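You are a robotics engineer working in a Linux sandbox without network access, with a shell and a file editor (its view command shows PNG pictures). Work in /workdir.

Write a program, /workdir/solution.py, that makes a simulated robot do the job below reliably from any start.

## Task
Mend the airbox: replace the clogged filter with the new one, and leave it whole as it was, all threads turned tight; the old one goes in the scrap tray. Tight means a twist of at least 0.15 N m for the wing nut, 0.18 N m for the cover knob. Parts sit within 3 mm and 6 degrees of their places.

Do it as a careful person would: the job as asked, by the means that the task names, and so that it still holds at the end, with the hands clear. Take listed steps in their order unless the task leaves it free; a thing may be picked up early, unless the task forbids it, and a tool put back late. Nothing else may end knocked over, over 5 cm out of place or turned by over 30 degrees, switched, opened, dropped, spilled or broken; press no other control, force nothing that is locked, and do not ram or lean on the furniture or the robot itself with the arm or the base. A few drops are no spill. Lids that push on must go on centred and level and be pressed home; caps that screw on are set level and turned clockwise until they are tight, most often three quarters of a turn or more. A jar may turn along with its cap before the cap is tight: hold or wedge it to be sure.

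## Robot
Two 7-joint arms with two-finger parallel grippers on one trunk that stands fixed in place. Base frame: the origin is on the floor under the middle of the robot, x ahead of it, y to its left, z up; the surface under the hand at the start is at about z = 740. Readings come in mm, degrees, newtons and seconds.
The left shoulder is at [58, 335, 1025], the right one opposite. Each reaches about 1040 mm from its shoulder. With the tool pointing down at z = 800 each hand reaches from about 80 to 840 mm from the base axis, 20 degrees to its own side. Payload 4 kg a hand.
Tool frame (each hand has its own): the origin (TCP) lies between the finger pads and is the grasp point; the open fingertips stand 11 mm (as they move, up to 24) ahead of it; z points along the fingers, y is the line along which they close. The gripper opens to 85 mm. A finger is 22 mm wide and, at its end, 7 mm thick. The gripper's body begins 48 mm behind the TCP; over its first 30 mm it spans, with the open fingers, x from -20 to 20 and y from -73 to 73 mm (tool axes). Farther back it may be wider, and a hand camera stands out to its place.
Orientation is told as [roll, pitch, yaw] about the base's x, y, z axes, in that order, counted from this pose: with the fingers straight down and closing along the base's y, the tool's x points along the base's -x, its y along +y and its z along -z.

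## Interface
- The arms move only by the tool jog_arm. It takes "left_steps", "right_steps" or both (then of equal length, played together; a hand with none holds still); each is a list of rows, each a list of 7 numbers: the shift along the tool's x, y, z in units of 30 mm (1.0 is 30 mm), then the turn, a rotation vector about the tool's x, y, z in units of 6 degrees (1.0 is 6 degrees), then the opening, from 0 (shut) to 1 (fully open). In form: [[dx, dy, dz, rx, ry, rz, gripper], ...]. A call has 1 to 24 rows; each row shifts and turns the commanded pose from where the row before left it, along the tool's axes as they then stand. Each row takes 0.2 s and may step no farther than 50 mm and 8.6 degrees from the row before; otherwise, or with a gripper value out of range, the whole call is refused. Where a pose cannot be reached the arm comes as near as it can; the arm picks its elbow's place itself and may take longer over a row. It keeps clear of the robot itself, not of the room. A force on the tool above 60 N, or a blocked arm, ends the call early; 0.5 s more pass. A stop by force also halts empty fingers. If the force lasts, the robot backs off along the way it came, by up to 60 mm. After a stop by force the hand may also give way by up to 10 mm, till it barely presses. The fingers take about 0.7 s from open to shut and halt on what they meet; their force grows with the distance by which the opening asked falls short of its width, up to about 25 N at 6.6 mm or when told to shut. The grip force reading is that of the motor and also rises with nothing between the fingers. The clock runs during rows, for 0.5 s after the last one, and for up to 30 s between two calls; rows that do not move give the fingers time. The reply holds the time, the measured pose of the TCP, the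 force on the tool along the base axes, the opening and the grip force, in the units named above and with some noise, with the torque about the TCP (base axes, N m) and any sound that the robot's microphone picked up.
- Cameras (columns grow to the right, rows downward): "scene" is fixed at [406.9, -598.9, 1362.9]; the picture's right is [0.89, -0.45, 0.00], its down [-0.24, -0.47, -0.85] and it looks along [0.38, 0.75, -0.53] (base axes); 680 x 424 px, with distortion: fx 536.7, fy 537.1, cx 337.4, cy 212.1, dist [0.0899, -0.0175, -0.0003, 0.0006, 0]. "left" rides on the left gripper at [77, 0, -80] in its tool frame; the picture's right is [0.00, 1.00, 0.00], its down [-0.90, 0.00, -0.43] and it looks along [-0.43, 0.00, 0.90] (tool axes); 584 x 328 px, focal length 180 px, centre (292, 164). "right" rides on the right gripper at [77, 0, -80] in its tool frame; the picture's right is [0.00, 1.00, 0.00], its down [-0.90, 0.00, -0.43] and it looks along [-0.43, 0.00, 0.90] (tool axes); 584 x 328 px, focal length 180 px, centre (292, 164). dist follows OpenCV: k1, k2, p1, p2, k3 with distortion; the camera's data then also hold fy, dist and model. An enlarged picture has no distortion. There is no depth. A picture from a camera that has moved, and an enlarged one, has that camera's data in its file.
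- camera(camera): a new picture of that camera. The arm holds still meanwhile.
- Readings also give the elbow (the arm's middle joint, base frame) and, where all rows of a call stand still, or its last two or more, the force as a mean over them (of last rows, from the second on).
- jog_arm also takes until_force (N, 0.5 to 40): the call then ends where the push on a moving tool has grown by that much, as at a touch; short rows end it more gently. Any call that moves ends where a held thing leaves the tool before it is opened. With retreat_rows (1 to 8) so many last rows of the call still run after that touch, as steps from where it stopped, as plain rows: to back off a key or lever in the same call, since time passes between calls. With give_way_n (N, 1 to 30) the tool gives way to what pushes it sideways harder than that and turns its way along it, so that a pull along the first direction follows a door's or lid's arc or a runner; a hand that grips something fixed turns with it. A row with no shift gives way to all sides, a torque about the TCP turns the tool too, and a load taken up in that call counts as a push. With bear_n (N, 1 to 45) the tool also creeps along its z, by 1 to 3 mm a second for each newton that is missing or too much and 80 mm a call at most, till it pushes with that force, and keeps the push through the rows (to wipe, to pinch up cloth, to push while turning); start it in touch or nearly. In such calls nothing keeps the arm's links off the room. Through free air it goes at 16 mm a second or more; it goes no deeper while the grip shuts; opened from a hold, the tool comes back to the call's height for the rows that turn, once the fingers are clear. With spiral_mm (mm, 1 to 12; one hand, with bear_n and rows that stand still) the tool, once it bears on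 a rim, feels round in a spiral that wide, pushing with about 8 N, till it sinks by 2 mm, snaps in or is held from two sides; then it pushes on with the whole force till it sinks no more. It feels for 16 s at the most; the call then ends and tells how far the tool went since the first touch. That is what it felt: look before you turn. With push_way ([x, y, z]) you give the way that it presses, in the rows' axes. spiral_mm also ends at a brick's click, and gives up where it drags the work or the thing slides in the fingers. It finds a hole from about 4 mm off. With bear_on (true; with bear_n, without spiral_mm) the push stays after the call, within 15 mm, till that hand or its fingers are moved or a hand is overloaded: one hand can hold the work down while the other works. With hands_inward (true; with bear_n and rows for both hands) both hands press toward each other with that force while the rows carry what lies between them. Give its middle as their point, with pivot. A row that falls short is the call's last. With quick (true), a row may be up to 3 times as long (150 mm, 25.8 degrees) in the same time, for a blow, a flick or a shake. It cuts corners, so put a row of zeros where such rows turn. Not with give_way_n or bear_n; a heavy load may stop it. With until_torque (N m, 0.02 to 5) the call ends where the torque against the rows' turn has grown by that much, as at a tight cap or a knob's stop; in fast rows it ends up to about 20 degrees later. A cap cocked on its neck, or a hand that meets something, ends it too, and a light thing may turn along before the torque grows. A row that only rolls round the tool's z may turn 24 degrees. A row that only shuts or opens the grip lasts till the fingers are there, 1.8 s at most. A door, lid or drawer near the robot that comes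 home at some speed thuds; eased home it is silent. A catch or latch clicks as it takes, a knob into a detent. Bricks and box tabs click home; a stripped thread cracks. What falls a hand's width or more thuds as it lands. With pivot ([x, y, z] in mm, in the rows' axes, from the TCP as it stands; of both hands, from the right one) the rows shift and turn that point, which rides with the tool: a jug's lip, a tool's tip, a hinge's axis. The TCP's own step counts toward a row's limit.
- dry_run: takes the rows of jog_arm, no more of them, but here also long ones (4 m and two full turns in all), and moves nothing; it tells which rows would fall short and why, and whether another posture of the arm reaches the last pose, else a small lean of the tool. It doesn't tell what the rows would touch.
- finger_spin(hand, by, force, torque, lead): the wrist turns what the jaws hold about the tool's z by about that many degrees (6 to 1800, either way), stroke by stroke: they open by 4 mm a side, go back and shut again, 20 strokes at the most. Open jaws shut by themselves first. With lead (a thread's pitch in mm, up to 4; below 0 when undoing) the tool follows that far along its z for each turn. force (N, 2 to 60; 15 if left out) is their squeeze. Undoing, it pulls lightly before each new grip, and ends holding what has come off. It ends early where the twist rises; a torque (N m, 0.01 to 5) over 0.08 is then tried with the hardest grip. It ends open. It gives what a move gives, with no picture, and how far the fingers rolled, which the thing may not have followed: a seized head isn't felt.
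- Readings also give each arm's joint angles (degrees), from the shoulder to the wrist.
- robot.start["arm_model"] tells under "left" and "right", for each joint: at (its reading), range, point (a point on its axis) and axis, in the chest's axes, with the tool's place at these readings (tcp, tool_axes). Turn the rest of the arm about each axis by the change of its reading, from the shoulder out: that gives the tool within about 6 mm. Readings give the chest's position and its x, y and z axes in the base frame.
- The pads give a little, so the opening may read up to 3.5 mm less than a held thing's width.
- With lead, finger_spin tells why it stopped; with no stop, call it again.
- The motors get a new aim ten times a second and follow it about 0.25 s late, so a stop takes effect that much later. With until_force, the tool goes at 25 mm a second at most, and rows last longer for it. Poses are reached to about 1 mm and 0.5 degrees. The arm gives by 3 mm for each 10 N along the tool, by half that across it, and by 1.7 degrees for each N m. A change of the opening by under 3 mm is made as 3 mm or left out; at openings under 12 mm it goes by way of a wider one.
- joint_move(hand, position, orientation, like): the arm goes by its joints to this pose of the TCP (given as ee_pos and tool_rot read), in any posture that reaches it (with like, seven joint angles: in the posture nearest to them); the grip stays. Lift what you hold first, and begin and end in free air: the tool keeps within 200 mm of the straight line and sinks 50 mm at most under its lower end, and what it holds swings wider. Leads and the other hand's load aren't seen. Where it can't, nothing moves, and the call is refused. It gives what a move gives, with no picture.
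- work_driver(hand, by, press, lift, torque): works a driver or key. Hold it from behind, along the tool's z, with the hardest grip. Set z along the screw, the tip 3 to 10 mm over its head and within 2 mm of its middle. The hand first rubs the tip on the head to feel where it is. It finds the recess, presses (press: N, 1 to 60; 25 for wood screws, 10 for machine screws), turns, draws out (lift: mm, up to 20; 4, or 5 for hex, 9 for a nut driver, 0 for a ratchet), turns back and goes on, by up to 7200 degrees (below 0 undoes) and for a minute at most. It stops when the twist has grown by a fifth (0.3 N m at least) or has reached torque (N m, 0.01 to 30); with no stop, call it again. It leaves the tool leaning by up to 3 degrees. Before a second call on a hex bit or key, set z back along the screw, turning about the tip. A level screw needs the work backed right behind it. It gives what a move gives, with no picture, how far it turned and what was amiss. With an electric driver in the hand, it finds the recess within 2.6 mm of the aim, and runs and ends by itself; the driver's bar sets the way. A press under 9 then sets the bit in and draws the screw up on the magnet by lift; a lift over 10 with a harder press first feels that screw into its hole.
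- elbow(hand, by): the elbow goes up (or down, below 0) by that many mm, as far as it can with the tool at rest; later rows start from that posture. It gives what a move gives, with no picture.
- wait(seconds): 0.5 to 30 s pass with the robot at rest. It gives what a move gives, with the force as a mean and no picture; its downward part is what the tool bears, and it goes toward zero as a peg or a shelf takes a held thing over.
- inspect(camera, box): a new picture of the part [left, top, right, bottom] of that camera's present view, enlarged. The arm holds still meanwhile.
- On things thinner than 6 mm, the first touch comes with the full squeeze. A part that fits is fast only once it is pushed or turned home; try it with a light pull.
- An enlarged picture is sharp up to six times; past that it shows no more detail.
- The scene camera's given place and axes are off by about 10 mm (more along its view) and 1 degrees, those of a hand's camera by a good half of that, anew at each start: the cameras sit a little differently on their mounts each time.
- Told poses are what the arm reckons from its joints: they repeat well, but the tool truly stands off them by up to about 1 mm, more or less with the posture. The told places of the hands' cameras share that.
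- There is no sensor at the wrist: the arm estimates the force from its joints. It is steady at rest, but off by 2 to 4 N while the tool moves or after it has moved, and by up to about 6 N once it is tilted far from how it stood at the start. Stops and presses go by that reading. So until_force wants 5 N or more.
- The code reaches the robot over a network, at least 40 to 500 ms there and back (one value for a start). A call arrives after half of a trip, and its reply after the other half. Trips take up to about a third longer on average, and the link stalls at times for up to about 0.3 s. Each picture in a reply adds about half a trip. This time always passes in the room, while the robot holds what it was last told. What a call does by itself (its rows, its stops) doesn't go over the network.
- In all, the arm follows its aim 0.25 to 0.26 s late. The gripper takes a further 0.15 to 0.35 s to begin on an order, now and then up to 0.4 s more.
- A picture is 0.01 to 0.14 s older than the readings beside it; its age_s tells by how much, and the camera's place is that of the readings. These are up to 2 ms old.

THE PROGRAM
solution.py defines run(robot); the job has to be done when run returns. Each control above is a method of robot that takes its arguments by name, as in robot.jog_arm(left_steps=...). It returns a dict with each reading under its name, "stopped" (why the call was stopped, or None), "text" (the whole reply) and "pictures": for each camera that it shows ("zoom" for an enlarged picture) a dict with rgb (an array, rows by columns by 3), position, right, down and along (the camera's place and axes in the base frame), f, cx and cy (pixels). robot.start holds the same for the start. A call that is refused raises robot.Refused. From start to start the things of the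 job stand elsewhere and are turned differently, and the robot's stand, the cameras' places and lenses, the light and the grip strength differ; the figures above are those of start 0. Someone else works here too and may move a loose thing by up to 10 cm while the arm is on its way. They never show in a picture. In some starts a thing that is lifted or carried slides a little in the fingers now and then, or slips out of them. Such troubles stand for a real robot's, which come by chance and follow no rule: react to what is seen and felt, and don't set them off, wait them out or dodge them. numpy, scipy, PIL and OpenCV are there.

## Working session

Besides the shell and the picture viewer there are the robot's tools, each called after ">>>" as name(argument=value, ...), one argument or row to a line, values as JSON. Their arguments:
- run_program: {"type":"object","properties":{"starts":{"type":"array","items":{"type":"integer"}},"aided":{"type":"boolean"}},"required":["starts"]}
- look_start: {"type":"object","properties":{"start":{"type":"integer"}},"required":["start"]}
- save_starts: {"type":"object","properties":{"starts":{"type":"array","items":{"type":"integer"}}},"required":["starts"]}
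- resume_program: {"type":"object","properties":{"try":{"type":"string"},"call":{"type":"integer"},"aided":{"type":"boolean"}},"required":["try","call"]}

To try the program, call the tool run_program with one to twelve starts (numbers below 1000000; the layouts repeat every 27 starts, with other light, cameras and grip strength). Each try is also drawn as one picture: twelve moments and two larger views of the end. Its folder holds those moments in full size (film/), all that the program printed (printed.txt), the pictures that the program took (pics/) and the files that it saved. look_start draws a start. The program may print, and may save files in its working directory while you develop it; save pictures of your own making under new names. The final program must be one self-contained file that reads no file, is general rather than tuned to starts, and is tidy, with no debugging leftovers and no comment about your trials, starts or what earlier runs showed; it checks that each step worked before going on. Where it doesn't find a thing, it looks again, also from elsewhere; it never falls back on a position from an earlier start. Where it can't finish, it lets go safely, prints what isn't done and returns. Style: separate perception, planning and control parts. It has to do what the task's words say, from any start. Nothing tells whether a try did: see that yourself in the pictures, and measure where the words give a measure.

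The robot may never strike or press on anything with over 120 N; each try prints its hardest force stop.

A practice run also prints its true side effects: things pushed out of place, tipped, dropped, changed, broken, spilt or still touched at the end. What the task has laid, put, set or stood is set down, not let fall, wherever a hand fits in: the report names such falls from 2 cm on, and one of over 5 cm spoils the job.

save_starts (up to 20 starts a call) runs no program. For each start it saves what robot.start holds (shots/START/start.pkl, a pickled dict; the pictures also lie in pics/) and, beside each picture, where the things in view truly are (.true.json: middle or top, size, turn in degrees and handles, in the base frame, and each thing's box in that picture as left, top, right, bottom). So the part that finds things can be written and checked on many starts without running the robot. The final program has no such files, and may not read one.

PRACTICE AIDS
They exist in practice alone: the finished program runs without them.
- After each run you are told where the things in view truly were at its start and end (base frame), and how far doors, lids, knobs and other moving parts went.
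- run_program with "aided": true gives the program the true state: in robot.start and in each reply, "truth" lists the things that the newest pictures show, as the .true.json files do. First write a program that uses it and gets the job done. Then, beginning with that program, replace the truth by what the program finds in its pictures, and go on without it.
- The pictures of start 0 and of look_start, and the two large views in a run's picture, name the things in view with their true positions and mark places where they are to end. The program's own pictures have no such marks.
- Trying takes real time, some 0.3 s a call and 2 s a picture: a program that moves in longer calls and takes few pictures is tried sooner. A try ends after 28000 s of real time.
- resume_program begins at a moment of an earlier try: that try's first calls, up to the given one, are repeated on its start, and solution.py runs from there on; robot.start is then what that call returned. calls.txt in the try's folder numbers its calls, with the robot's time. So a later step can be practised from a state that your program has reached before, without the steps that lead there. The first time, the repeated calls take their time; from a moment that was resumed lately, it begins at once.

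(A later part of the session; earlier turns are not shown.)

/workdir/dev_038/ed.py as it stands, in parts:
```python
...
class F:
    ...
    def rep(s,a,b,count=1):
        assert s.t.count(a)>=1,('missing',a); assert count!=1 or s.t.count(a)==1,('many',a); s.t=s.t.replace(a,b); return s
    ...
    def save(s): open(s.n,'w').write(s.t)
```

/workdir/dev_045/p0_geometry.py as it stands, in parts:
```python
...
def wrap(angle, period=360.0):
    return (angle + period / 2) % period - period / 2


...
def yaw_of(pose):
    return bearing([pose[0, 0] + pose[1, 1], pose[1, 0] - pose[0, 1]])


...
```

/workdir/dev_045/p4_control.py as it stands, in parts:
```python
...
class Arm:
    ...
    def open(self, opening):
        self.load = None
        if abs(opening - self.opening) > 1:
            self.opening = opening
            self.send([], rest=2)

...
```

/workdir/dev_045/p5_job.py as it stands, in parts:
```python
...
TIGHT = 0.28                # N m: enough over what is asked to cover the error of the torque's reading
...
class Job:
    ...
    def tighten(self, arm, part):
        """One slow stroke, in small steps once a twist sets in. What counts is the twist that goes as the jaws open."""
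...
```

```bash
cd /workdir/dev; cat p5_job.py
```

```text
# ======================================================================================================================
# The job
# ======================================================================================================================

TIGHT = 0.28                # N m: enough over what is asked to cover the error of the torque's reading
TRIES = 12
LOOKOUT = TABLE + 195       # the z from which a hand looks for a lost part


class Job:
    def __init__(self, robot):
        readings = dict(robot.start)
        self.arms = [Arm(robot, side, readings) for side in ('left', 'right')]
        self.main = self.helper = None
        self.table = Table()
        self.poses = self.table.poses
        self.homes = {}                 # each part's pose on the stud
        self.threads = Counter()        # for each thread, the degrees through which it held when it was undone
        self.slack = 0.0                # the degrees through which the thread in hand is sure to run free
        self.to_do = ['find the airbox, the new filter and the tray',
                      *(f'take off the {part.name}' for part in STACK),
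                      'put the clogged filter in the tray',
                      *(f'fit the {part.name}' for part in (NEW_FILTER, *reversed(STACK))),
                      'see that the clogged filter is still in the tray']

    def run(self):
        self.survey()
        self.done()
        for part in STACK:
            self.retry(self.set_aside, part)
            self.done()
        self.retry(self.scrap, OLD_FILTER)
        self.done()
        for part in (NEW_FILTER, *reversed(STACK)):
            self.retry(self.mount, part)
            self.done()
        self.retry(self.scrap, OLD_FILTER)
        self.done()
        for arm in self.arms:
            self.park(arm)

    def done(self):
        print('done:', self.to_do.pop(0))

    def retry(self, step, part):
        lost = None
        for tries_left in reversed(range(TRIES)):
            try:
                if lost:
                    self.recover(*lost)
                return step(part)
            except Mishap as mishap:
                if not tries_left:
                    raise
                print(f'{mishap}; looking for it again')
                lost = mishap.part, self.back_off(mishap.part)

    def back_off(self, part):
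        """Open and lift the hand that lost or missed a part; gives the pose in which the part was last known."""
        last = self.poses.pop(part, None)
        for arm in self.arms:
            last = arm.load_pose if arm.load else last
            self.let_go(arm)
        return last

    def let_go(self, arm):
        if arm.opening == 0:
            arm.open(min(arm.span + 12, FULL_OPENING))
        self.withdraw(arm, LOOKOUT)

    def give_up(self):
        """Put down what is held, at a free place or else where it is, and take the hands away."""
        for arm in self.arms:
            with suppress(Trouble):
                if arm.load and (length(xy_of(arm.load_pose) - self.stud) > 12 or self.lift_off_stud(arm)):
                    self.put_down(arm, free_place(self.table, arm.load, [arm.reach], xy_of(arm.pose)))
            with suppress(Mishap):
                if arm.load:
                    arm.lower(-10, 3)
            self.let_go(arm)

    # ---- Getting about -----------------------------------------------------------------------------------------------

    @property
    def stud(self):
        return xy_of(self.poses[BASE])

    def go(self, arm, goal):
        arm.take_stock()
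        far = length(xy_of(goal) - xy_of(arm.pose)) > 30
        if arm.load and far:
            stopped = arm.follow(low_route(self.table, arm.reach, arm.load, arm.aim, goal, arm.points), 25)
        else:
            tops = np.maximum(self.table.tops(), TABLE + 50 * far)
            stopped = any(arm.move(corner, 25 if arm.load else 40)
                          for corner in route(tops, arm.reach, arm.aim, arm.roll, goal, arm.points))
        if stopped or (arm.take_stock() and arm.move(goal)):
            raise Trouble(f'the {arm.side} hand ran into something')

    def go_over(self, arm, pose):
        """Take the hand, upright, to this pose, or as far above it as there has to be for room."""
        hand = upright(pose)
        z = lowest_z(np.maximum(self.table.tops(), TABLE), hand, arm.points)
        self.go(arm, at_height(hand, max(hand[2, 3], z)))

    def straighten(self, arm):
        if tilt_of(arm.aim) > 20:
            self.go_over(arm, arm.aim)
        if arm.wound_up and tilt_of(arm.aim) < 10 and not arm.load:
            arm.move(at_height(arm.aim, TABLE + 320))
            arm.unwind()

    def travel(self, arm, goal):
        """Take the hand to a pose. It leans and straightens only on the spot, or else its wrist may flip over."""
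        self.straighten(arm)
        if tilt_of(goal) > 20:
            self.go_over(arm, goal)
        self.go(arm, goal)

    def withdraw(self, arm, z):
        """Draw the hand back along its fingers, and then up to this z at least."""
        if arm.aim[2, 3] < z - 1 or tilt_of(arm.aim) > 20:
            arm.move(arm.aim @ nudge([0, 0, 40, 0, 0, 0]), 10)
            self.straighten(arm)
            arm.move(at_height(arm.aim, max(arm.aim[2, 3], z)))

    def arm_near(self, xy):
        """The main hand if it can work upright at this place, else the nearer one."""
        if self.main.reach.distance(xy) <= UPRIGHT_REACH:
            return self.main
        return min(self.arms, key=lambda arm: arm.reach.distance(xy))

    def arm_for(self, part):
        return self.arm_near(xy_of(self.poses[part]))

    def park(self, arm):
        spot = np.array([420.0, 470.0 * arm.sign])
        if length(xy_of(arm.pose) - spot) > 10:
            self.withdraw(arm, LOOKOUT)
            roll = np.clip(arm.roll, -MAX_ROLL, MAX_ROLL)
            self.travel(arm, level_pose(spot, TABLE + 290, arm.reach.yaw_for(spot, roll)))

    def make_room_for(self, arm):
        for other in self.arms:
            if other is not arm:
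                self.park(other)

    def hand_over(self, arm, xy, z, roll):
        self.straighten(arm)
        self.go_over(arm, level_pose(xy, z, arm.reach.yaw_for(xy, roll)))

    # ---- Looking -----------------------------------------------------------------------------------------------------

    def look(self, arm, part, guess, radius):
        """The part near the guess and the right way up, as the hand sees it from where it is; or None."""
        view = arm.close_view(apply(guess, [0, 0, 0.8 * part.height]), 1.1 * part.radius + radius)
        sighting = locate(view, part, guess, radius, ANY_HEIGHT, self.table.solids(without=part))
        if not sighting or abs(sighting.pose[2, 3] - guess[2, 3]) > DEPTH_DOUBT:
            return None
        return None if upside_down(part, sighting.pose, [view]) else sighting

    def scan(self, arm, view, part, z):
        """Take a close look at the likeliest places for an upright part in a wide view."""
        spots = lifted(self.table.spots(part, xy_of(arm.pose), 600)[:, :2], z)
        found = candidates(view, part, spots, [UPRIGHT], self.table.solids(without=part))
        for merit, guess in best_apart(found, 4, 25.0):
            sighting = merit > 0.1 and self.look(arm, part, guess, 12)
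            if sighting:
                return sighting
        return None

    def lookouts(self):
        """Takes the hands, one after the other, to places high over the table."""
        yield from self.arms
        for arm in self.arms:
            xy = 550 * heading(bearing(xy_of(arm.pose)))
            self.hand_over(arm, xy, TABLE + 310, -20 * arm.sign)
            yield arm
        for arm in self.arms:
            self.make_room_for(arm)
            for angle, roll in ((5, 60), (25, -60), (45, 0)):
                self.hand_over(arm, 530 * heading(angle * arm.sign), TABLE + 310, roll * arm.sign)
                yield arm

    def survey(self):
        wanted = {COVER: TABLE + COVER.seat, NEW_FILTER: TABLE, TRAY: TABLE}
        views = []
        for arm in self.arms:
            self.straighten(arm)
        for arm in self.lookouts():
            views.append(arm.wide_view())
            for part, z in list(wanted.items()):
                sighting = self.scan(arm, views[-1], part, z)
                if sighting:
                    self.poses[part] = level_pose(xy_of(sighting.pose), wanted.pop(part), yaw_of(sighting.pose))
            if not wanted and len(views) > 1:
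                break
        if wanted:
            raise Trouble('not found: ' + ', '.join(part.name for part in wanted))
        self.note_airbox(xy_of(self.poses[COVER]), yaw_of(self.poses[COVER]))
        self.main, self.helper = sorted(self.arms, key=lambda arm: arm.reach.distance(self.stud) - 5 * arm.sign)
        self.park(self.helper)
        views += self.measure_airbox()
        self.table.survey(views)
        with suppress(Trouble):
            self.table.passage = xy_of(self.common_place(NEW_FILTER))
        for part in (TRAY, NEW_FILTER):
            self.table.keep_free(self.stud, xy_of(self.poses[part]) if self.arm_for(part) is self.main
                                 else xy_of(self.common_place(NEW_FILTER)))

    def note_airbox(self, stud, yaw):
        """The carburettor, along the base's y, lies on the side away from the robot."""
        yaw = bearing(stud) - 90 + wrap(yaw - bearing(stud) + 90, 180)
        self.poses[BASE] = level_pose(stud, TABLE, yaw)
        for part in FILTERS + STACK:
            self.homes[part] = level_pose(stud, TABLE + part.seat, yaw)
        self.poses.update({part: self.homes[part] for part in (OLD_FILTER, *STACK)})

    def measure_airbox(self):
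        """Look at the airbox from all round: that gives the stud's place and the error of the hand's camera."""
        arm, views, sightings = self.main, [], []
        for roll, z in ((-110, 205), (-40, 190), (35, 205), (110, 185), (0, 215), (-75, 200)):
            self.hand_over(arm, self.stud, TABLE + z, roll * arm.sign)
            arm.send([], rest=1)
            views.append(arm.wide_view())
            view = arm.close_view(apply(self.poses[COVER], [0, 0, 90]), 66)
            cover = locate(view, COVER, self.poses[COVER], 25, ANY_HEIGHT, KNOB.planes_at(self.poses[KNOB]),
                           12 if sightings else 90)
            knob = cover and locate(view, KNOB, moved(cover.pose, dz=COVER.height), 4, ANY_HEIGHT)
            if knob:
                sightings += [cover, knob]
                self.note_airbox(xy_of(knob.pose), yaw_of(cover.pose))
                self.poses[KNOB] = level_pose(self.stud, TABLE + KNOB.seat, yaw_of(knob.pose))
            if len(sightings) >= 8:
                error, poses, miss = reconcile(sightings, {part: self.poses[part] for part in (COVER, KNOB)},
                                               STANDING, CAMERA_ERROR)
                if miss < 1.0:
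                    arm.camera_error = error
                    self.note_airbox(xy_of(poses[KNOB]), yaw_of(poses[COVER]))
                    self.poses.update(poses)
                    for view in views:
                        view.camera = view.told @ arm.camera_error
                    return views
        raise Trouble('the airbox could not be measured')

    def seen_on_stud(self, arm, part, guess):
        """Look for a part on the stud from several sides, at each height at which it can rest there."""
        aslant = wrap(yaw_of(guess) + 60 - arm.reach.yaw_for(self.stud, 0), 180)
        as_it_is = np.clip(arm.roll, -MAX_ROLL, MAX_ROLL) if length(xy_of(arm.pose) - self.stud) < 5 else 0
        heights = [part.seat, *(ledge for ledge in part.ledges if ledge > part.seat + 12)]
        heights.sort(key=lambda height: abs(TABLE + height - guess[2, 3]))
        for roll in (aslant if part is NUT else as_it_is, 50, -50, 110):
            self.hand_over(arm, self.stud, TABLE + max(part.seat + part.grip, STUD_TOP) + 35, roll)
            for height in heights:
                sighting = self.look(arm, part, level_pose(self.stud, TABLE + height, yaw_of(guess)), 6)
                if sighting and length(xy_of(sighting.pose) - self.stud) < 12:
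                    self.poses[part] = sighting.pose
                    return True
        return False

    def find_on_stud(self, arm, part):
        if not self.seen_on_stud(arm, part, self.poses[part]):
            raise Mishap(part, 'is not to be seen on the stud')
        return self.poses[part]

    def find_on_table(self, arm, part):
        """Hover over an upright part and find its pose."""
        for _ in range(3):
            guess = self.poses[part]
            self.travel(arm, self.hover_over(arm, part, guess))
            sighting = self.look(arm, part, guess, 14)
            if not sighting:
                raise Mishap(part, 'is not as it was')
            if arm is self.main and abs(sighting.pose[2, 3] - guess[2, 3]) < 3:
                sighting = fit(sighting.view, part, at_height(sighting.pose, guess[2, 3]), sighting.pose, STANDING,
                               self.table.solids(without=part))
            self.poses[part] = level_pose(xy_of(sighting.pose), guess[2, 3], yaw_of(sighting.pose))
            if length(xy_of(sighting.pose) - xy_of(sighting.view.hand)) < 20:
                break
        return self.poses[part]

    def hover_over(self, arm, part, pose):
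        if part is TRAY:
            return moved(self.hover_over(arm, OLD_FILTER, pose), dz=60)
        hand = best_grasp(self.table.tops(without=part), arm.reach, part, pose)[1]
        return at_height(hand, max(hand[2, 3] + 45, TABLE + 90))

    def check_hold(self, arm):
        """See how the part lies in the fingers and tell whether that showed; only the main hand sees well enough."""
        if arm is not self.main:
            return False
        part = arm.load
        view = arm.close_view(apply(arm.load_pose, [0, 0, 0.8 * part.height]), 1.1 * part.radius + 8)
        swing = np.array([0, 0, 0, 0, 0, 36 if part is NUT else 0])     # the pads hold it by its round hub
        sightings = [locate(view, part, view.hand @ arm.held, 8, HELD + swing, within=swing[5])]
        if not sightings[0] or sightings[0].share < 0.7:
            sightings += [locate(view, part, view.hand @ slide @ arm.held, 8, SLID + swing, within=swing[5])
                          for slide in SLIDES]
        sighting = max(filter(None, sightings), key=lambda s: s.share + 0.15 * (s is sightings[0]), default=None)
        if sighting:
            arm.held = inverse(view.hand) @ sighting.pose
        return sighting is not None

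    # ---- Getting a lost part back ------------------------------------------------------------------------------------

    def recover(self, part, last):
        """Find a part however it has come to lie, and see that it is on the stud or stands free on the table."""
        if length(xy_of(last) - self.stud) < 25 and self.seen_on_stud(self.main, part, last):
< truncated lines 309-411 >
...@ pose
        del self.poses[part]
        arm.shift(30, 8, until_force=20)
        while arm.load:
            self.straighten(arm)
            goals = standing_places(self.table, arm.reach, part, standing, arm.held, points)
            self.set_down(arm, next(filter(arm.can_reach, goals)), TABLE)
        self.find_on_table(arm, part)

    # ---- Taking and putting ------------------------------------------------------------------------------------------

    @staticmethod
    def close_in(arm, part, hand, span):
        """Go the last bit to a part with the jaws open, and shut them."""
        if length(steps_of(inverse(arm.reach.leaned(hand)) @ arm.pose)[3:]) > 8:
            raise Mishap(part, 'could not be reached')
        if arm.move(hand, 5, until_force=12) and length((inverse(hand) @ arm.pose)[:3, 3]) > 2.5:
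            raise Mishap(part, 'was in the way of the fingers')
        arm.settle(hand, 0.6)
        arm.shut_on(part, span)

    def grasp(self, arm, part, hand):
        """Take an upright part from above."""
        self.travel(arm, at_height(hand, max(arm.aim[2, 3], hand[2, 3] + 25)))
        arm.move(moved(hand, dz=part.height - part.grip + 28))
        self.close_in(arm, part, hand, part.width)
        seen = inverse(arm.pose) @ self.poses[part]
        squared = yaw_of(seen) - wrap(yaw_of(seen), part.period or 1)
        arm.held = level_pose([seen[0, 3], 0], seen[2, 3], squared)

    def pick_up(self, arm, part):
        """The helper sees less exactly, so it opens wider; a filter it takes deeper, since no stud limits its hold."""
        self.make_room_for(arm)
        arm.open(part.opening if arm is self.main else FULL_OPENING)
        hand = best_grasp(self.table.tops(without=part), arm.reach, part, self.find_on_table(arm, part))[1]
        self.grasp(arm, part, moved(hand, dz=-10 if arm is self.helper and part in FILTERS else 0))
        del self.poses[part]
        arm.shift(30, 8)
        self.check_hold(arm)

    def put_down(self, arm, place):
        """Put the held part upright at a place on the table or in the tray, or near by if that place is taken."""
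        while arm.load:
            hand = best_grasp(self.table.tops(), arm.reach, arm.load, place)[1]
            pose = level_pose(xy_of(place), place[2, 3], yaw_of(hand) + yaw_of(arm.held))
            if not self.set_down(arm, pose @ inverse(arm.held), place[2, 3]):
                place = free_place(self.table, arm.load, [arm.reach], xy_of(place))

    def put_aside(self, arm):
        self.put_down(arm, free_place(self.table, arm.load, [arm.reach], self.stud + [0, 60 * arm.sign]))

    def set_down(self, arm, goal, z):
        """Take the hand to this pose and let go, if a level at this z is felt there; tells whether it did.

        A part that touches too early, and by the same amount at a second place, has only slid down the fingers.
        """
        part = arm.load
        self.travel(arm, moved(goal, dz=38))
        height = (goal @ arm.held)[2, 3] - TABLE
        sag = 11 + tilt_of(goal) / 3
        touched = arm.lower(height + 12, 5) or arm.lower(height - sag, 1.2)
        before, arm.early = arm.early, arm.load_height - height
        if not touched or (arm.early > sag and abs(arm.early - before) > 2):
            print(f'the {part.name} does not come to rest where it should; choosing another place')
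            self.table.block(part.place_at(arm.load_pose), part.radius, max(part.foot_at(arm.load_pose), TABLE + 10))
            arm.shift(30)
            return False
        self.poses[part] = level_pose(xy_of(arm.load_pose), z, yaw_of(arm.load_pose))
        arm.open(min(arm.span + 12, FULL_OPENING))
        self.withdraw(arm, max(arm.aim[2, 3] + 45, TABLE + 90))
        return True

    def take_off(self, part):
        """Take a part off the stud, unscrewing it if it is threaded, and hold it over the stud."""
        arm = self.main
        self.make_room_for(arm)
        arm.open(part.opening)
        pose = self.find_on_stud(arm, part)
        if part.pitch:
            self.unscrew(arm, part)
        else:
            self.grasp(arm, part, best_grasp(np.zeros(GRID.shape[:2]), arm.reach, part, pose)[1])
        del self.poses[part]
        if not self.lift_off_stud(arm):
            raise Trouble(f'the {part.name} does not come off the stud')
        self.check_hold(arm)

    @staticmethod
    def lift_off_stud(arm):
        return not arm.shift(STUD_TOP + 10 - arm.load_height, 5, until_force=15)

    def set_aside(self, part):
        if self.table.on_stud(part):
            self.take_off(part)
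            self.put_aside(self.main)
            self.find_on_table(self.main, part)

    def scrap(self, part):
        """Put a part in the tray unless it has been put there, and see that it is in."""
        carrier = self.arm_for(TRAY)
        if not self.table.in_tray(part):
            self.fetch_for_tray(carrier, part)
            self.put_down(carrier, moved(self.poses[TRAY], dz=TRAY_FLOOR))
        self.make_room_for(carrier)
        self.find_on_table(carrier, TRAY)
        sighting = self.look(carrier, part, self.poses[part], 50)
        if sighting:
            self.poses[part] = at_height(upright(sighting.pose), TABLE + TRAY_FLOOR)
        if not sighting or not self.table.in_tray(part):
            raise Mishap(part, 'is not in the tray')

    def fetch_for_tray(self, carrier, part):
        """Get a part into the hand that reaches the tray, after a fresh look at the tray."""
        if self.table.on_stud(part):
            if carrier is self.main:
                self.find_on_table(carrier, TRAY)
                self.take_off(part)
            else:
                place = self.passing_place(part)
                self.take_off(part)
                self.put_down(self.main, place)
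        if not carrier.load:
            self.bring_near(carrier, part)
            self.make_room_for(carrier)
            self.find_on_table(carrier, TRAY)
            self.pick_up(carrier, part)

    def bring_near(self, taker, part):
        """Put a part that this hand could not take upright at a place where it can."""
        if taker.reach.distance(xy_of(self.poses[part])) > UPRIGHT_REACH:
            arm = self.arm_for(part)
            place = free_place(self.table, part, [arm.reach], self.stud) if arm is taker else self.passing_place(part)
            self.pick_up(arm, part)
            self.put_down(arm, place)

    def common_place(self, part):
        return free_place(self.table, part, [self.main.reach, self.helper.reach], self.stud)

    def passing_place(self, part):
        """A free place that both hands reach; if there is none, the parts that stand there are put elsewhere."""
        with suppress(Trouble):
            return self.common_place(part)
        for other in (NEW_FILTER, *STACK):
            if other is part or self.table.on_stud(other):
                continue
            if self.table.in_passage(other, xy_of(self.poses[other])):
                self.pick_up(self.main, other)
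                self.put_aside(self.main)
        return self.common_place(part)

    def mount(self, part):
        """Put a part on the stud and see that it is home. One that has fallen onto the stud is put on afresh."""
        arm = self.main
        if self.table.on_stud(part):
            self.take_off(part)
        else:
            self.bring_near(arm, part)
            self.pick_up(arm, part)
        if not self.lower_onto_stud(arm, part) or (part.pitch and not self.start_thread(arm, part)):
            if not self.lift_off_stud(arm):
                raise Trouble(f'the {part.name} is stuck on the stud')
            self.check_hold(arm)
            self.put_aside(arm)
            raise Mishap(part, 'did not go onto the stud')
        if part.pitch:
            self.screw_down(arm, part)
        else:
            self.let_go_on_stud(arm, part)
        arm.shift(30)
        off = inverse(self.homes[part]) @ self.find_on_stud(arm, part)
        if length(off[:2, 3]) > 3 or abs(off[2, 3]) > 3:
            raise Mishap(part, 'is not home')

    def let_go_on_stud(self, arm, part):
        self.poses[part] = level_pose(self.stud, arm.load_pose[2, 3], yaw_of(arm.load_pose))
        arm.open(part.opening)

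    def lower_onto_stud(self, arm, part):
        """Lower the held part down the stud, slowly wherever it may catch; tells whether it got there."""
        turns = np.arange(0, 360, 360 if part is COVER else 15 if part.pitch or not part.period else part.period)
        home = min((self.homes[part] @ nudge([0, 0, 0, 0, 0, angle]) for angle in turns),
                   key=lambda pose: abs(arm.reach.roll(pose @ inverse(arm.held)) - part.stroke / 2))

        def hand_at(height):
            return at_height(home, TABLE + height) @ inverse(arm.held)

        self.travel(arm, hand_at(STUD_TOP + 10))
        self.check_hold(arm)
        arm.move(hand_at(STUD_TOP + 10))
        if part.ledges[0] < STUD_TOP:
            arm.move(hand_at(part.ledges[0] + 10), 4, until_force=7)
        rest = part.seat + part.pitch * (self.threads[part] + part.stroke / 2) / 360
        for ledge in (*part.ledges, rest):
            if arm.load_height < rest + 1 or not self.feed(arm, ledge + 4, 4, rest):
                break
            if ledge != rest and abs(arm.load_height - ledge - 4) < 2:
                arm.settle(hand_at(ledge + 4), 0.3, arm.held[:3, 3])
            if not self.feed(arm, ledge - 9, 1, rest):
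                break
        return arm.load_height < rest + 3 and tilt_of(arm.load_pose) < 8

    def feed(self, arm, height, step, rest):
        """Lower the held part on the stud; tells whether it got to this height, or to the one where it is to rest.

        Where it catches, the hand feels round for the way, unless the part has come to hang askew in the fingers.
        """
        for _ in range(3):
            if not arm.lower(height, step) or arm.load_height < rest + 1.5:
                return True
            if not self.check_hold(arm) or tilt_of(arm.load_pose) > 5 or length(xy_of(arm.load_pose) - self.stud) > 5:
                return False
            if arm.load_height > rest + 1.5:
                arm.send([], rest=2, bear_n=8, spiral_mm=3)
        return False

    # ---- Threads -----------------------------------------------------------------------------------------------------

    def hand_on_stud(self, arm, part, roll):
        """The hold on a threaded part at which the wrist's roll is nearest to this."""
        pose = self.poses[part]
        off = wrap(arm.reach.yaw_for(self.stud, roll) - yaw_of(pose), part.period)
        options = [roll - off + step for step in (0, part.period, -part.period)]
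        roll = next(option for option in options if abs(option) <= MAX_ROLL)
        return level_pose(self.stud, pose[2, 3] + part.grip, arm.reach.yaw_for(self.stud, roll))

    def regrip(self, arm, part, roll, turned):
        """Let go of a part that has been turned so far on its thread, turn the wrist back and take it again."""
        self.poses[part] = level_pose(self.stud, self.poses[part][2, 3] + part.pitch * turned / 360,
                                      yaw_of(arm.load_pose))
        hand = self.hand_on_stud(arm, part, roll)
        arm.open(part.opening)
        arm.play(arm.spun(arm.reach.roll(hand) - arm.roll, 20) + [hand], rest=1)
        arm.settle(hand, 0.8)
        arm.shut_on(part, part.width)
        arm.held = inverse(hand) @ self.poses[part]

    @staticmethod
    def lifts_off(arm):
        """Try the held part with a light pull."""
        z = arm.pose[2, 3]
        arm.move(at_height(arm.aim, z + 4), rest=2)
        return arm.pose[2, 3] - z > 2.7

    def unscrew(self, arm, part):
        self.grasp(arm, part, self.hand_on_stud(arm, part, -part.stroke / 2))
        total = 0
        while total < 15 * 360:
            angle = part.stroke / 2 - arm.roll
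            arm.play(arm.spun(angle, 20 if total else 6))
            if self.lifts_off(arm):
                return
            total += angle
            self.threads[part] = max(self.threads[part], total)
            self.regrip(arm, part, -part.stroke / 2, angle)
        raise Trouble(f'the {part.name} does not come off its thread')

    def start_thread(self, arm, part):
        """Turn the part about the stud under a light push; tells whether it no longer lifts off."""
        for _ in range(6):
            start, axis = arm.pose, level_pose(self.stud, 0, 0)
            arm.play([moved(axis @ nudge([0, 0, 0, 0, 0, -a]) @ inverse(axis) @ start, dz=-1.5 - part.pitch * a / 360)
                      for a in np.arange(8, arm.roll + part.stroke / 2, 8)])
            if not self.lifts_off(arm):
                self.slack = self.threads[part] - 1.5 * part.stroke
                self.poses[part] = level_pose(self.stud, TABLE + part.seat + part.pitch * self.threads[part] / 360, 0)
                return True
            arm.play(arm.spun(part.stroke / 2 - arm.roll, 20))
            arm.lower(arm.load_height - 12, 1)
        return False

    def screw_down(self, arm, part):
        """Run the part down its thread, fast as far as that is sure to be free, then slowly till it is tight."""
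        turned = 0
        for _ in range(round(15 * 360 / part.stroke)):
            self.regrip(arm, part, part.stroke / 2, turned)
            start = arm.roll
            if self.slack < part.stroke:
                if self.tighten(arm, part):
                    return
            elif arm.play(arm.spun(-part.stroke / 2 - start, 20), until_torque=0.5):
                self.slack = 0
            turned = arm.roll - start
            self.slack += turned
        raise Trouble(f'the {part.name} does not come tight')

    def tighten(self, arm, part):
        """One slow stroke, in small steps once a twist sets in. What counts is the twist that goes as the jaws open."""
        width, small_steps = arm.width, 0
        while arm.roll > 5 - part.stroke / 2:
            if small_steps:
                small_steps -= 1
                arm.play(arm.spun(-2.5, 2.5), rest=3)
            elif arm.play(arm.spun(max(-part.stroke / 2 - arm.roll, -40), 2), rest=3, until_torque=0.35):
                small_steps = 10
                continue
            twist = arm.twist
            if twist > TIGHT + 0.12 or arm.width > width + 1.5:
                self.poses[part] = level_pose(self.stud, self.poses[part][2, 3], yaw_of(arm.load_pose))
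                arm.open(part.opening)
                arm.send([], rest=3)
                return twist - arm.twist > TIGHT
        return False


def run(robot):
    job = Job(robot)
    try:
        job.run()
    except (Trouble, robot.Refused) as trouble:
        print(f'stopping: {trouble}')
        try:
            job.give_up()
        except (Trouble, robot.Refused) as further:
            print(f'while letting go: {further}')
        print('not done: ' + '; '.join(job.to_do))
```

```bash
cd /workdir/dev; cat p4_control.py
```

```text
# ======================================================================================================================
# Control
# ======================================================================================================================

TO_TOOL = np.array([-1 / 30, 1 / 30, -1 / 30, -1 / 6, 1 / 6, -1 / 6])   # from steps in the hand's frame to a row


def stopping_point(aims, point):
    """The pose on a straight way through these aims that is abreast of a point."""
    way = aims[-1][:3, 3] - aims[0][:3, 3]
    nearest = min(aims, key=lambda aim: length(aim[:3, 3] - point))
    return moved(nearest, *(way * ((point - nearest[:3, 3]) @ way) / max(way @ way, 1e-6)))


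class Arm:
    """One arm with its gripper and its camera."""

    def __init__(self, robot, side, readings):
        self.robot, self.side, self.readings = robot, side, readings
        self.sign = 1 if side == 'left' else -1
        self.reach = Reach(np.array(readings['chest position']) + [58, 335 * self.sign, 0])
        self.opening = FULL_OPENING
        self.load = None                # the part that it holds
        self.held = np.eye(4)           # that part's pose in the hand's frame
        self.span = 0.0                 # its width between the pads
        self.early = 0.0                # how much higher than expected it last touched down
        self.pairs = []                 # the told poses of the hand and of its camera, for each picture
        self.bias = np.zeros(3)         # what has to be added to the hand's told place
        self.mount = CAMERA_MOUNT       # the camera's told pose in the hand's frame
        self.camera_error = np.eye(4)   # and its true pose in that one
        self.tint = None
        view = self.wide_view()
        self.tint, self.focal, self.size = table_tint(view.rgb), view.focal, np.array(view.rgb.shape[1::-1])
        self.aim = self.pose            # where it has been told to be

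    # ---- Readings ----------------------------------------------------------------------------------------------------

    def reading(self, name):
        return self.readings[f'{self.side}_{name}']

    @property
    def told(self):
        rotation = Rotation.from_euler('xyz', self.reading('tool_rot'), degrees=True)
        return frame(self.reading('ee_pos'), rotation.as_matrix())

    @property
    def pose(self):
        return moved(self.told, *self.bias)

    @property
    def load_pose(self):
        return self.pose @ self.held

    @property
    def load_height(self):
        return self.load_pose[2, 3] - TABLE

    @property
    def points(self):
        """Points on the underside of the hand and of its load, in the hand's frame."""
        return np.vstack([hand_points(self.width), *([apply(self.held, hull_points(self.load))] if self.load else [])])

    @property
    def roll(self):
        """How far the hand is turned from the middle of its range; the last joint tells which way round."""
        joint = -self.sign * self.reading('joint angles')[6]
        return joint + wrap(self.reach.roll(self.aim) - joint)

    @property
    def wound_up(self):
        """Whether the shoulder is turned so far round that it may come to a stop, or the wrist has flipped over."""
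        joints = self.reading('joint angles')
        return max(abs(joints[0]), abs(joints[2]), abs(joints[4])) > 105 or joints[5] < -30

    @property
    def width(self):
        return self.reading('gripper_width')

    @property
    def twist(self):
        """The torque about the upright against a clockwise turn; it has to be read at rest."""
        return self.reading('moment')[2]

    def wide_view(self):
        self.readings.update(self.robot.camera(camera=self.side))
        return self.view_of(self.readings['pictures'][self.side])

    def enlarged(self, box):
        self.readings.update(self.robot.inspect(camera=self.side, box=box))
        return self.readings['pictures']['zoom']

    def sharp_view(self):
        """The middle of the wide view, pieced together from four enlarged pictures."""
        wide, high = map(int, self.size * 3 // 8)
        left, top = int(self.size[0]) // 2 - wide, int(self.size[1]) // 11
        tiles = [[self.enlarged([x, y, x + wide, y + high]) for x in (left, left + wide)] for y in (top, top + high)]
        return self.view_of({**tiles[0][0], 'rgb': np.vstack([np.hstack([t['rgb'] for t in row]) for row in tiles])})

    def close_view(self, point, radius):
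        """An enlarged picture of what lies within this radius of a point."""
        local = apply(inverse(self.pose @ self.mount @ self.camera_error), point)
        depth = max(local[2], 30.0)
        half = np.clip(self.focal * radius / depth / self.size[1], 1 / 12, 1 / 2) * self.size
        middle = np.clip(self.size / 2 + self.focal * local[:2] / depth, half, self.size - half)
        return self.view_of(self.enlarged([int(round(edge)) for edge in (*(middle - half), *(middle + half))]))

    def view_of(self, picture):
        self.pairs.append((self.told, camera_pose(picture)))
        self.bias, self.mount = mounting(self.pairs)
        return View(picture, self.mount, self.camera_error, self.tint, self.width)

    # ---- Moves; each tells whether a touch ended it ------------------------------------------------------------------

    def rows_for(self, steps):
        return {f'{self.side}_steps': [[*map(float, step * TO_TOOL), self.opening / FULL_OPENING] for step in steps]}

    def can_reach(self, goal):
        """Whether the hand gets to this pose from above, with some lean to spare."""
        lean = Rotation.from_matrix(goal[:3, :3] @ turn([0, 0, -yaw_of(goal)])).as_rotvec(degrees=True)
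        above = frame(goal[:3, 3] + [0, 0, 40], turn(0.08 * lean) @ goal[:3, :3])
        way = [*self.reach.line(self.aim, self.roll, upright(above), 100),
               *self.reach.line(upright(above), self.reach.roll(above), above, 100)]
        poses = [self.aim, *way[::-3][::-1], goal]
        steps = [steps_of(inverse(before) @ after) for before, after in zip(poses, poses[1:])]
        return 'fall short' not in self.robot.dry_run(**self.rows_for(steps))['text']

    def send(self, steps, rest=0, **options):
        """Play steps, given in the hand's frame, and some rows of rest."""
        steps = [*steps, *np.zeros((rest, 6))]
        for first in range(0, len(steps), 24):
            reply = self.robot.jog_arm(**self.rows_for(steps[first:first + 24]), **options)
            self.readings.update(reply)
            aims = list(itertools.accumulate(map(nudge, steps[first:first + 24]), np.matmul, initial=self.aim))
            self.aim = aims[-1]
            if reply['stopped'] and 'until_force' in options:
                self.aim = stopping_point(aims, self.pose[:3, 3])
            elif reply['stopped'] or 'bear_n' in options or 'out of reach' in reply['text']:
                self.aim = self.pose
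            if self.load and self.width < self.span - 6:
                raise Mishap(self.load, 'left the fingers')
            if reply['stopped']:
                return True
        return False

    def take_stock(self):
        """In free air the hand is where it was told to be. Where the readings say otherwise, go by them and tell so."""
        off = steps_of(inverse(self.aim) @ self.pose)
        astray = length(off[:3]) > 3.5 or length(off[3:]) > 0.9
        if astray:
            self.aim = self.pose
        return astray

    def play(self, poses, **options):
        """Go through these poses, a row for each; a turn that is too much for one row gets several."""
        steps = []
        for before, after in zip([self.aim, *poses], poses):
            step = steps_of(inverse(before) @ after)
            count = 1 if length(step[:5]) < 1e-6 else math.ceil(length(step[3:]) / 8.4) or 1
            between = [before @ nudge(step * row / count) for row in range(count + 1)]
            steps += [steps_of(inverse(a) @ b) for a, b in zip(between, between[1:])]
        return self.send(steps, **options)

    def move(self, goal, step=35.0, **options):
        return self.play(self.reach.line(self.aim, self.roll, goal, step), **options)

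    def follow(self, corners, step):
        poses, roll = [self.aim], self.roll
        for corner in corners:
            if length(steps_of(inverse(poses[-1]) @ corner)) > 0.5:
                poses += self.reach.line(poses[-1], roll, corner, step)
                roll = self.reach.roll(corner)
        return self.play(poses[1:])

    def shift(self, dz, step=20.0, **options):
        return self.move(moved(self.aim, dz=dz), step, **options)

    def unwind(self):
        """Bring the arm into its plain posture, elbow up, while the hand stays in its place, in free air."""
        xy, roll = xy_of(self.pose), float(np.clip(self.reach.roll(self.pose), -160, 160))
        plain = [-bearing(xy - self.reach.shoulder[:2]) * self.sign, 25, 0, 80, 0, 80, -roll * self.sign]
        self.readings.update(self.robot.joint_move(hand=self.side, position=self.reading('ee_pos'), like=plain,
                                                   orientation=[0, 0, wrap(self.reach.yaw_for(xy, roll))]))
        self.aim = self.pose

    def spun(self, angle, rate):
        """The poses of a turn about the hand's own axis, anticlockwise from above, by so many degrees a row."""
        count = max(1, math.ceil(abs(angle) / rate))
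        return [self.aim @ nudge([0, 0, 0, 0, 0, angle * row / count]) for row in range(1, count + 1)]

    def settle(self, goal, within, point=(0, 0, 0)):
        """Trim the hand's position until this point of it is where it would be at the goal."""
        self.aim = moved(self.aim, *(0.3 * (self.pose - self.aim)[:3, 3]))
        for _ in range(4):
            miss = apply(self.reach.leaned(goal), point) - apply(self.pose, point)
            if length(miss[:2]) < within and abs(miss[2]) < 1.0:
                break
            self.move(moved(self.aim, *(0.6 * miss)), rest=1)
        if length(miss) > 5:
            raise Trouble(f'the {self.side} arm cannot get to where it is needed')

    def lower(self, height, step):
        """Lower the held part to this height over the table; tells whether it came to rest on something before."""
        while self.load_height > height + 0.5:
            before = self.load_height
            if not self.shift(TABLE + height - (self.aim @ self.held)[2, 3], step, until_force=7):
                return self.load_height > height + 3
            if before - self.load_height < 1.0:
                return True
        return False

    # ---- The grip ----------------------------------------------------------------------------------------------------

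    def open(self, opening):
        self.load = None
        if abs(opening - self.opening) > 1:
            self.opening = opening
            self.send([], rest=2)

    def shut_on(self, part, span):
        self.opening, self.span = 0.0, span
        self.send([], rest=2)
        if not -4.5 < self.width - span < 2.0:
            raise Mishap(part, 'was missed by the fingers')
        self.load, self.early = part, 0.0
```

```bash
cd /workdir/runs; for r in 044_start3015 044_start3014 044_start3016 044_start3017; do echo == $r; grep -n "tighten" $r/log.txt | tail -9 | sed -E 's/ J\[[^]]*\]//; s/mount>screw_down>//' | cut -c1-210; done
```

```text
== 044_start3015
969:#480 t1045 r tighten n23 d[-0.0, 0.0, -0.0] r-40 g0 {'until_torque': 0.35} -> [650.0, -50.4, 894.4] [0.1, 0.1, -114.5] F[-1.2, 0.9, 0.7] Mz0.07 w32.9  
971:#481 t1051 r tighten n23 d[-0.0, 0.0, -0.0] r-40 g0 {'until_torque': 0.35} -> [649.8, -50.2, 894.3] [-0.1, 0.0, -154.6] F[-3.9, 1.9, 2.4] Mz0.05 w32.9  
973:#482 t1057 r tighten n23 d[-0.0, 0.0, -0.0] r-40 g0 {'until_torque': 0.35} -> [649.8, -49.9, 894.2] [-0.2, -0.2, 165.1] F[-4.1, 2.3, -0.1] Mz-0.01 w32.9  
975:#483 t1064 r tighten n23 d[-0.0, 0.0, -0.0] r-40 g0 {'until_torque': 0.35} -> [650.0, -49.7, 894.3] [-0.2, 0.0, 125.3] F[-5.3, 1.0, -0.6] Mz0.09 w32.9  
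977:#484 t1070 r tighten n23 d[-0.0, 0.0, -0.0] r-40 g0 {'until_torque': 0.35} -> [650.2, -49.6, 894.4] [-0.2, 0.0, 89.2] F[-2.3, 1.7, 0.2] Mz-0.05 w32.9 STOP stopped in row 20 (right hand): the torque grew by 
985:#488 t1080 r tighten n23 d[-0.0, 0.0, -0.0] r-40 g0 {'until_torque': 0.35} -> [650.6, -50.1, 894.3] [0.0, -0.1, -35.3] F[-0.3, 0.9, 1.0] Mz0.23 w33.1 STOP stopped in row 3 (right hand): the torque grew by t
987:#489 t1081 r tighten n4 d[-0.0, 0.0, -0.0] r-3 g0  -> [650.6, -50.1, 894.3] [0.0, -0.1, -37.2] F[-0.6, 0.1, -0.8] Mz0.51 w33.1  
989:#490 t1083 r tighten>open n2 d[-0.0, 0.0, -0.0] r-0 g52  -> [650.5, -50.1, 894.3] [0.0, -0.1, -37.3] F[-0.3, 1.1, -0.8] Mz0.14 w52.0  
991:#491 t1084 r tighten n3 d[-0.0, 0.0, -0.0] r-0 g52  -> [650.6, -50.1, 894.3] [0.0, -0.1, -37.2] F[0.0, 1.1, -0.8] Mz0.14 w52.0  
== 044_start3014
999:#494 t1026 r tighten n23 d[-0.0, 0.0, -0.0] r-40 g0 {'until_torque': 0.35} -> [600.0, -50.0, 894.7] [0.5, 0.1, -112.4] F[-0.8, -1.9, -0.9] Mz0.10 w32.7  
1001:#495 t1033 r tighten n23 d[-0.0, 0.0, -0.0] r-40 g0 {'until_torque': 0.35} -> [600.0, -49.9, 894.7] [0.6, 0.1, -152.5] F[-1.7, -0.5, 0.2] Mz0.28 w32.7  
1003:#496 t1038 r tighten n23 d[-0.0, 0.0, -0.0] r-40 g0 {'until_torque': 0.35} -> [600.2, -50.2, 894.6] [0.5, 0.0, 167.5] F[2.3, -0.4, -2.2] Mz0.09 w32.7  
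1005:#497 t1044 r tighten n23 d[-0.0, 0.0, -0.0] r-40 g0 {'until_torque': 0.35} -> [600.2, -50.4, 894.5] [0.5, -0.1, 127.5] F[2.0, -0.6, -0.2] Mz0.04 w32.7  
1007:#498 t1050 r tighten n23 d[-0.0, 0.0, -0.0] r-40 g0 {'until_torque': 0.35} -> [600.0, -50.7, 894.3] [0.0, -0.2, 87.8] F[4.5, -1.9, -0.9] Mz0.20 w32.7  
1015:#502 t1060 r tighten n23 d[-0.0, 0.0, -0.0] r-40 g0 {'until_torque': 0.35} -> [600.0, -50.4, 894.2] [0.1, 0.2, -36.9] F[0.8, 0.2, 1.8] Mz0.09 w33.1 STOP stopped in row 4 (right hand): the torque grew by th
1017:#503 t1061 r tighten n4 d[-0.0, 0.0, -0.0] r-2 g0  -> [600.0, -50.3, 894.2] [0.0, 0.1, -38.9] F[1.5, -1.9, 1.3] Mz0.52 w33.1  
1019:#504 t1063 r tighten>open n2 d[-0.0, 0.0, -0.0] r-0 g52  -> [600.1, -50.4, 894.2] [0.0, 0.1, -39.0] F[0.1, -1.9, -0.2] Mz0.10 w52.1  
1021:#505 t1064 r tighten n3 d[-0.0, 0.0, -0.0] r-0 g52  -> [600.0, -50.3, 894.2] [0.0, 0.1, -39.0] F[0.1, -1.9, -0.3] Mz0.11 w52.1  
== 044_start3016
1100:#554 t1122 l tighten n3 d[-0.0, 0.0, -0.0] r-0 g52  -> [599.8, 99.6, 893.9] [0.0, 0.1, -97.9] F[-2.0, 0.0, -1.3] Mz0.44 w51.7  
1106:#557 t1127 l tighten n23 d[-0.0, 0.0, -0.0] r-40 g0 {'until_torque': 0.35} -> [599.7, 99.6, 893.9] [0.0, 0.1, -99.1] F[-0.9, 3.0, 1.8] Mz0.00 w32.6 STOP stopped in row 3 (left hand): the torque grew by the
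1108:#558 t1128 l tighten n4 d[-0.0, 0.0, -0.0] r-3 g0  -> [599.7, 99.6, 893.9] [0.0, 0.1, -100.4] F[0.5, 1.1, 1.0] Mz0.65 w32.6  
1110:#559 t1130 l tighten>open n2 d[-0.0, 0.0, -0.0] r-0 g52  -> [599.7, 99.6, 894.0] [0.0, 0.1, -101.0] F[2.1, 1.0, 1.2] Mz0.38 w51.7  
1112:#560 t1131 l tighten n3 d[-0.0, 0.0, -0.0] r-0 g52  -> [599.7, 99.6, 893.9] [0.0, 0.1, -101.0] F[2.1, 1.1, 1.2] Mz0.38 w51.7  
1118:#563 t1135 l tighten n23 d[-0.0, 0.0, -0.0] r-40 g0 {'until_torque': 0.35} -> [599.7, 99.5, 893.8] [0.0, 0.1, -104.0] F[0.3, 1.2, 1.6] Mz0.05 w32.6 STOP stopped in row 3 (left hand): the torque grew by the
1120:#564 t1136 l tighten n4 d[-0.0, 0.0, -0.0] r-2 g0  -> [599.7, 99.5, 893.8] [0.0, 0.1, -105.3] F[-0.5, -0.1, 1.1] Mz0.67 w32.6  
1122:#565 t1138 l tighten>open n2 d[-0.0, 0.0, -0.0] r-0 g52  -> [599.7, 99.5, 893.9] [0.0, 0.1, -105.9] F[-0.5, 0.5, 0.6] Mz0.33 w51.7  
1124:#566 t1139 l tighten n3 d[-0.0, 0.0, -0.0] r-0 g52  -> [599.7, 99.5, 893.8] [0.0, 0.1, -105.9] F[-0.6, 0.5, 0.5] Mz0.32 w51.7  
== 044_start3017
1057:#527 t1250 r tighten n23 d[-0.0, 0.0, -0.0] r-40 g0 {'until_torque': 0.35} -> [650.5, -51.4, 893.8] [0.0, 0.2, -37.2] F[1.1, -2.0, 0.2] Mz0.10 w33.2 STOP stopped in row 3 (right hand): the torque grew by t
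1059:#528 t1252 r tighten n4 d[-0.0, 0.0, -0.0] r-3 g0  -> [650.5, -51.4, 893.7] [0.0, 0.2, -38.8] F[2.4, -1.6, 0.5] Mz0.41 w33.2  
1061:#529 t1254 r tighten>open n2 d[-0.0, 0.0, -0.0] r-0 g52  -> [650.5, -51.4, 893.8] [0.0, 0.2, -39.4] F[1.1, -0.8, -0.5] Mz0.14 w52.1  
1063:#530 t1255 r tighten n3 d[-0.0, 0.0, -0.0] r-0 g52  -> [650.5, -51.4, 893.7] [0.0, 0.2, -39.4] F[1.2, -0.9, -0.5] Mz0.14 w52.1  
1069:#533 t1260 r tighten n23 d[-0.0, 0.0, -0.0] r-40 g0 {'until_torque': 0.35} -> [650.5, -51.4, 893.7] [0.0, 0.2, -39.8] F[0.9, -1.8, 1.7] Mz-0.08 w33.2 STOP stopped in row 2 (right hand): the torque grew by 
1071:#534 t1262 r tighten n4 d[-0.0, 0.0, -0.0] r-3 g0  -> [650.5, -51.4, 893.6] [0.0, 0.1, -41.2] F[2.1, -0.9, 0.8] Mz0.13 w33.2  
1073:#535 t1263 r tighten n4 d[-0.0, 0.0, -0.0] r-3 g0  -> [650.6, -51.3, 893.3] [0.0, 0.1, -43.7] F[1.1, -1.6, 1.5] Mz0.54 w33.2  
1075:#536 t1265 r tighten>open n2 d[-0.0, 0.0, -0.0] r-0 g52  -> [650.6, -51.3, 893.3] [0.0, 0.1, -44.3] F[0.3, -1.7, -0.9] Mz0.03 w52.1  
1077:#537 t1266 r tighten n3 d[-0.0, 0.0, -0.0] r-0 g52  -> [650.6, -51.3, 893.3] [0.0, 0.1, -44.3] F[0.2, -1.6, -0.9] Mz0.03 w52.1  
```

```bash
cd /workdir/dev; cat > e13.py <<'EOF'
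from ed import F
f = F('p5_job.py')
f.rep('''TRIES = 12
''', '''WRIST_GIVE = 1.7            # degrees for each N m
TRIES = 12
''')
f.rep('''        turned = 0
        for _ in range(round(15 * 360 / part.stroke)):''', '''        turned = signs = 0
        for _ in range(round(15 * 360 / part.stroke)):''')
f.rep('''                if self.tighten(arm, part):
                    return
''', '''                signs += self.tighten(arm, part)
                if signs >= 2:
                    return
''')
f.rep('''        """One slow stroke, in small steps once a twist sets in. What counts is the twist that goes as the jaws open."""
''', '''        """One slow stroke, in small steps once a twist sets in; gives the number of signs that the part is tight.

        They show as the jaws open: the first is the twist that goes, the second is how far the wrist springs round.
        """
''')
f.rep('''            twist = arm.twist
            if twist > TIGHT + 0.12''', '''            twist, yaw = arm.twist, yaw_of(arm.pose)
            if twist > TIGHT + 0.12''')
f.rep('''                return twist - arm.twist > TIGHT
        return False
''', '''                if twist - arm.twist <= TIGHT:
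                    return 0
                return 2 if wrap(yaw - yaw_of(arm.pose)) > WRIST_GIVE * TIGHT else 1
        return 0
''')
f.save()
EOF
python3 e13.py && ./build.sh dbg.py && sed -n '/def screw_down/,/^def run/p' p5_job.py; grep -n "def wrap" -A4 p0_geometry.py; grep -n "def yaw_of" -A5 p0_geometry.py
```

```text
2083 ../solution.py
    def screw_down(self, arm, part):
        """Run the part down its thread, fast as far as that is sure to be free, then slowly till it is tight."""
        turned = signs = 0
        for _ in range(round(15 * 360 / part.stroke)):
            self.regrip(arm, part, part.stroke / 2, turned)
            start = arm.roll
            if self.slack < part.stroke:
                signs += self.tighten(arm, part)
                if signs >= 2:
                    return
            elif arm.play(arm.spun(-part.stroke / 2 - start, 20), until_torque=0.5):
                self.slack = 0
            turned = arm.roll - start
            self.slack += turned
        raise Trouble(f'the {part.name} does not come tight')

    def tighten(self, arm, part):
        """One slow stroke, in small steps once a twist sets in; gives the number of signs that the part is tight.

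        They show as the jaws open: the first is the twist that goes, the second is how far the wrist springs round.
        """
        width, small_steps = arm.width, 0
        while arm.roll > 5 - part.stroke / 2:
            if small_steps:
                small_steps -= 1
                arm.play(arm.spun(-2.5, 2.5), rest=3)
            elif arm.play(arm.spun(max(-part.stroke / 2 - arm.roll, -40), 2), rest=3, until_torque=0.35):
                small_steps = 10
                continue
            twist, yaw = arm.twist, yaw_of(arm.pose)
            if twist > TIGHT + 0.12 or arm.width > width + 1.5:
                self.poses[part] = level_pose(self.stud, self.poses[part][2, 3], yaw_of(arm.load_pose))
                arm.open(part.opening)
                arm.send([], rest=3)
                if twist - arm.twist <= TIGHT:
                    return 0
                return 2 if wrap(yaw - yaw_of(arm.pose)) > WRIST_GIVE * TIGHT else 1
        return 0


def run(robot):
40:def wrap(angle, period=360.0):
41-    return (angle + period / 2) % period - period / 2
42-
43-
44-def heading(angle):
100:def yaw_of(pose):
101-    return bearing([pose[0, 0] + pose[1, 1], pose[1, 0] - pose[0, 1]])
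102-
103-
104-def tilt_of(pose):
105-    return math.degrees(math.acos(min(1.0, max(-1.0, pose[2, 2]))))
```

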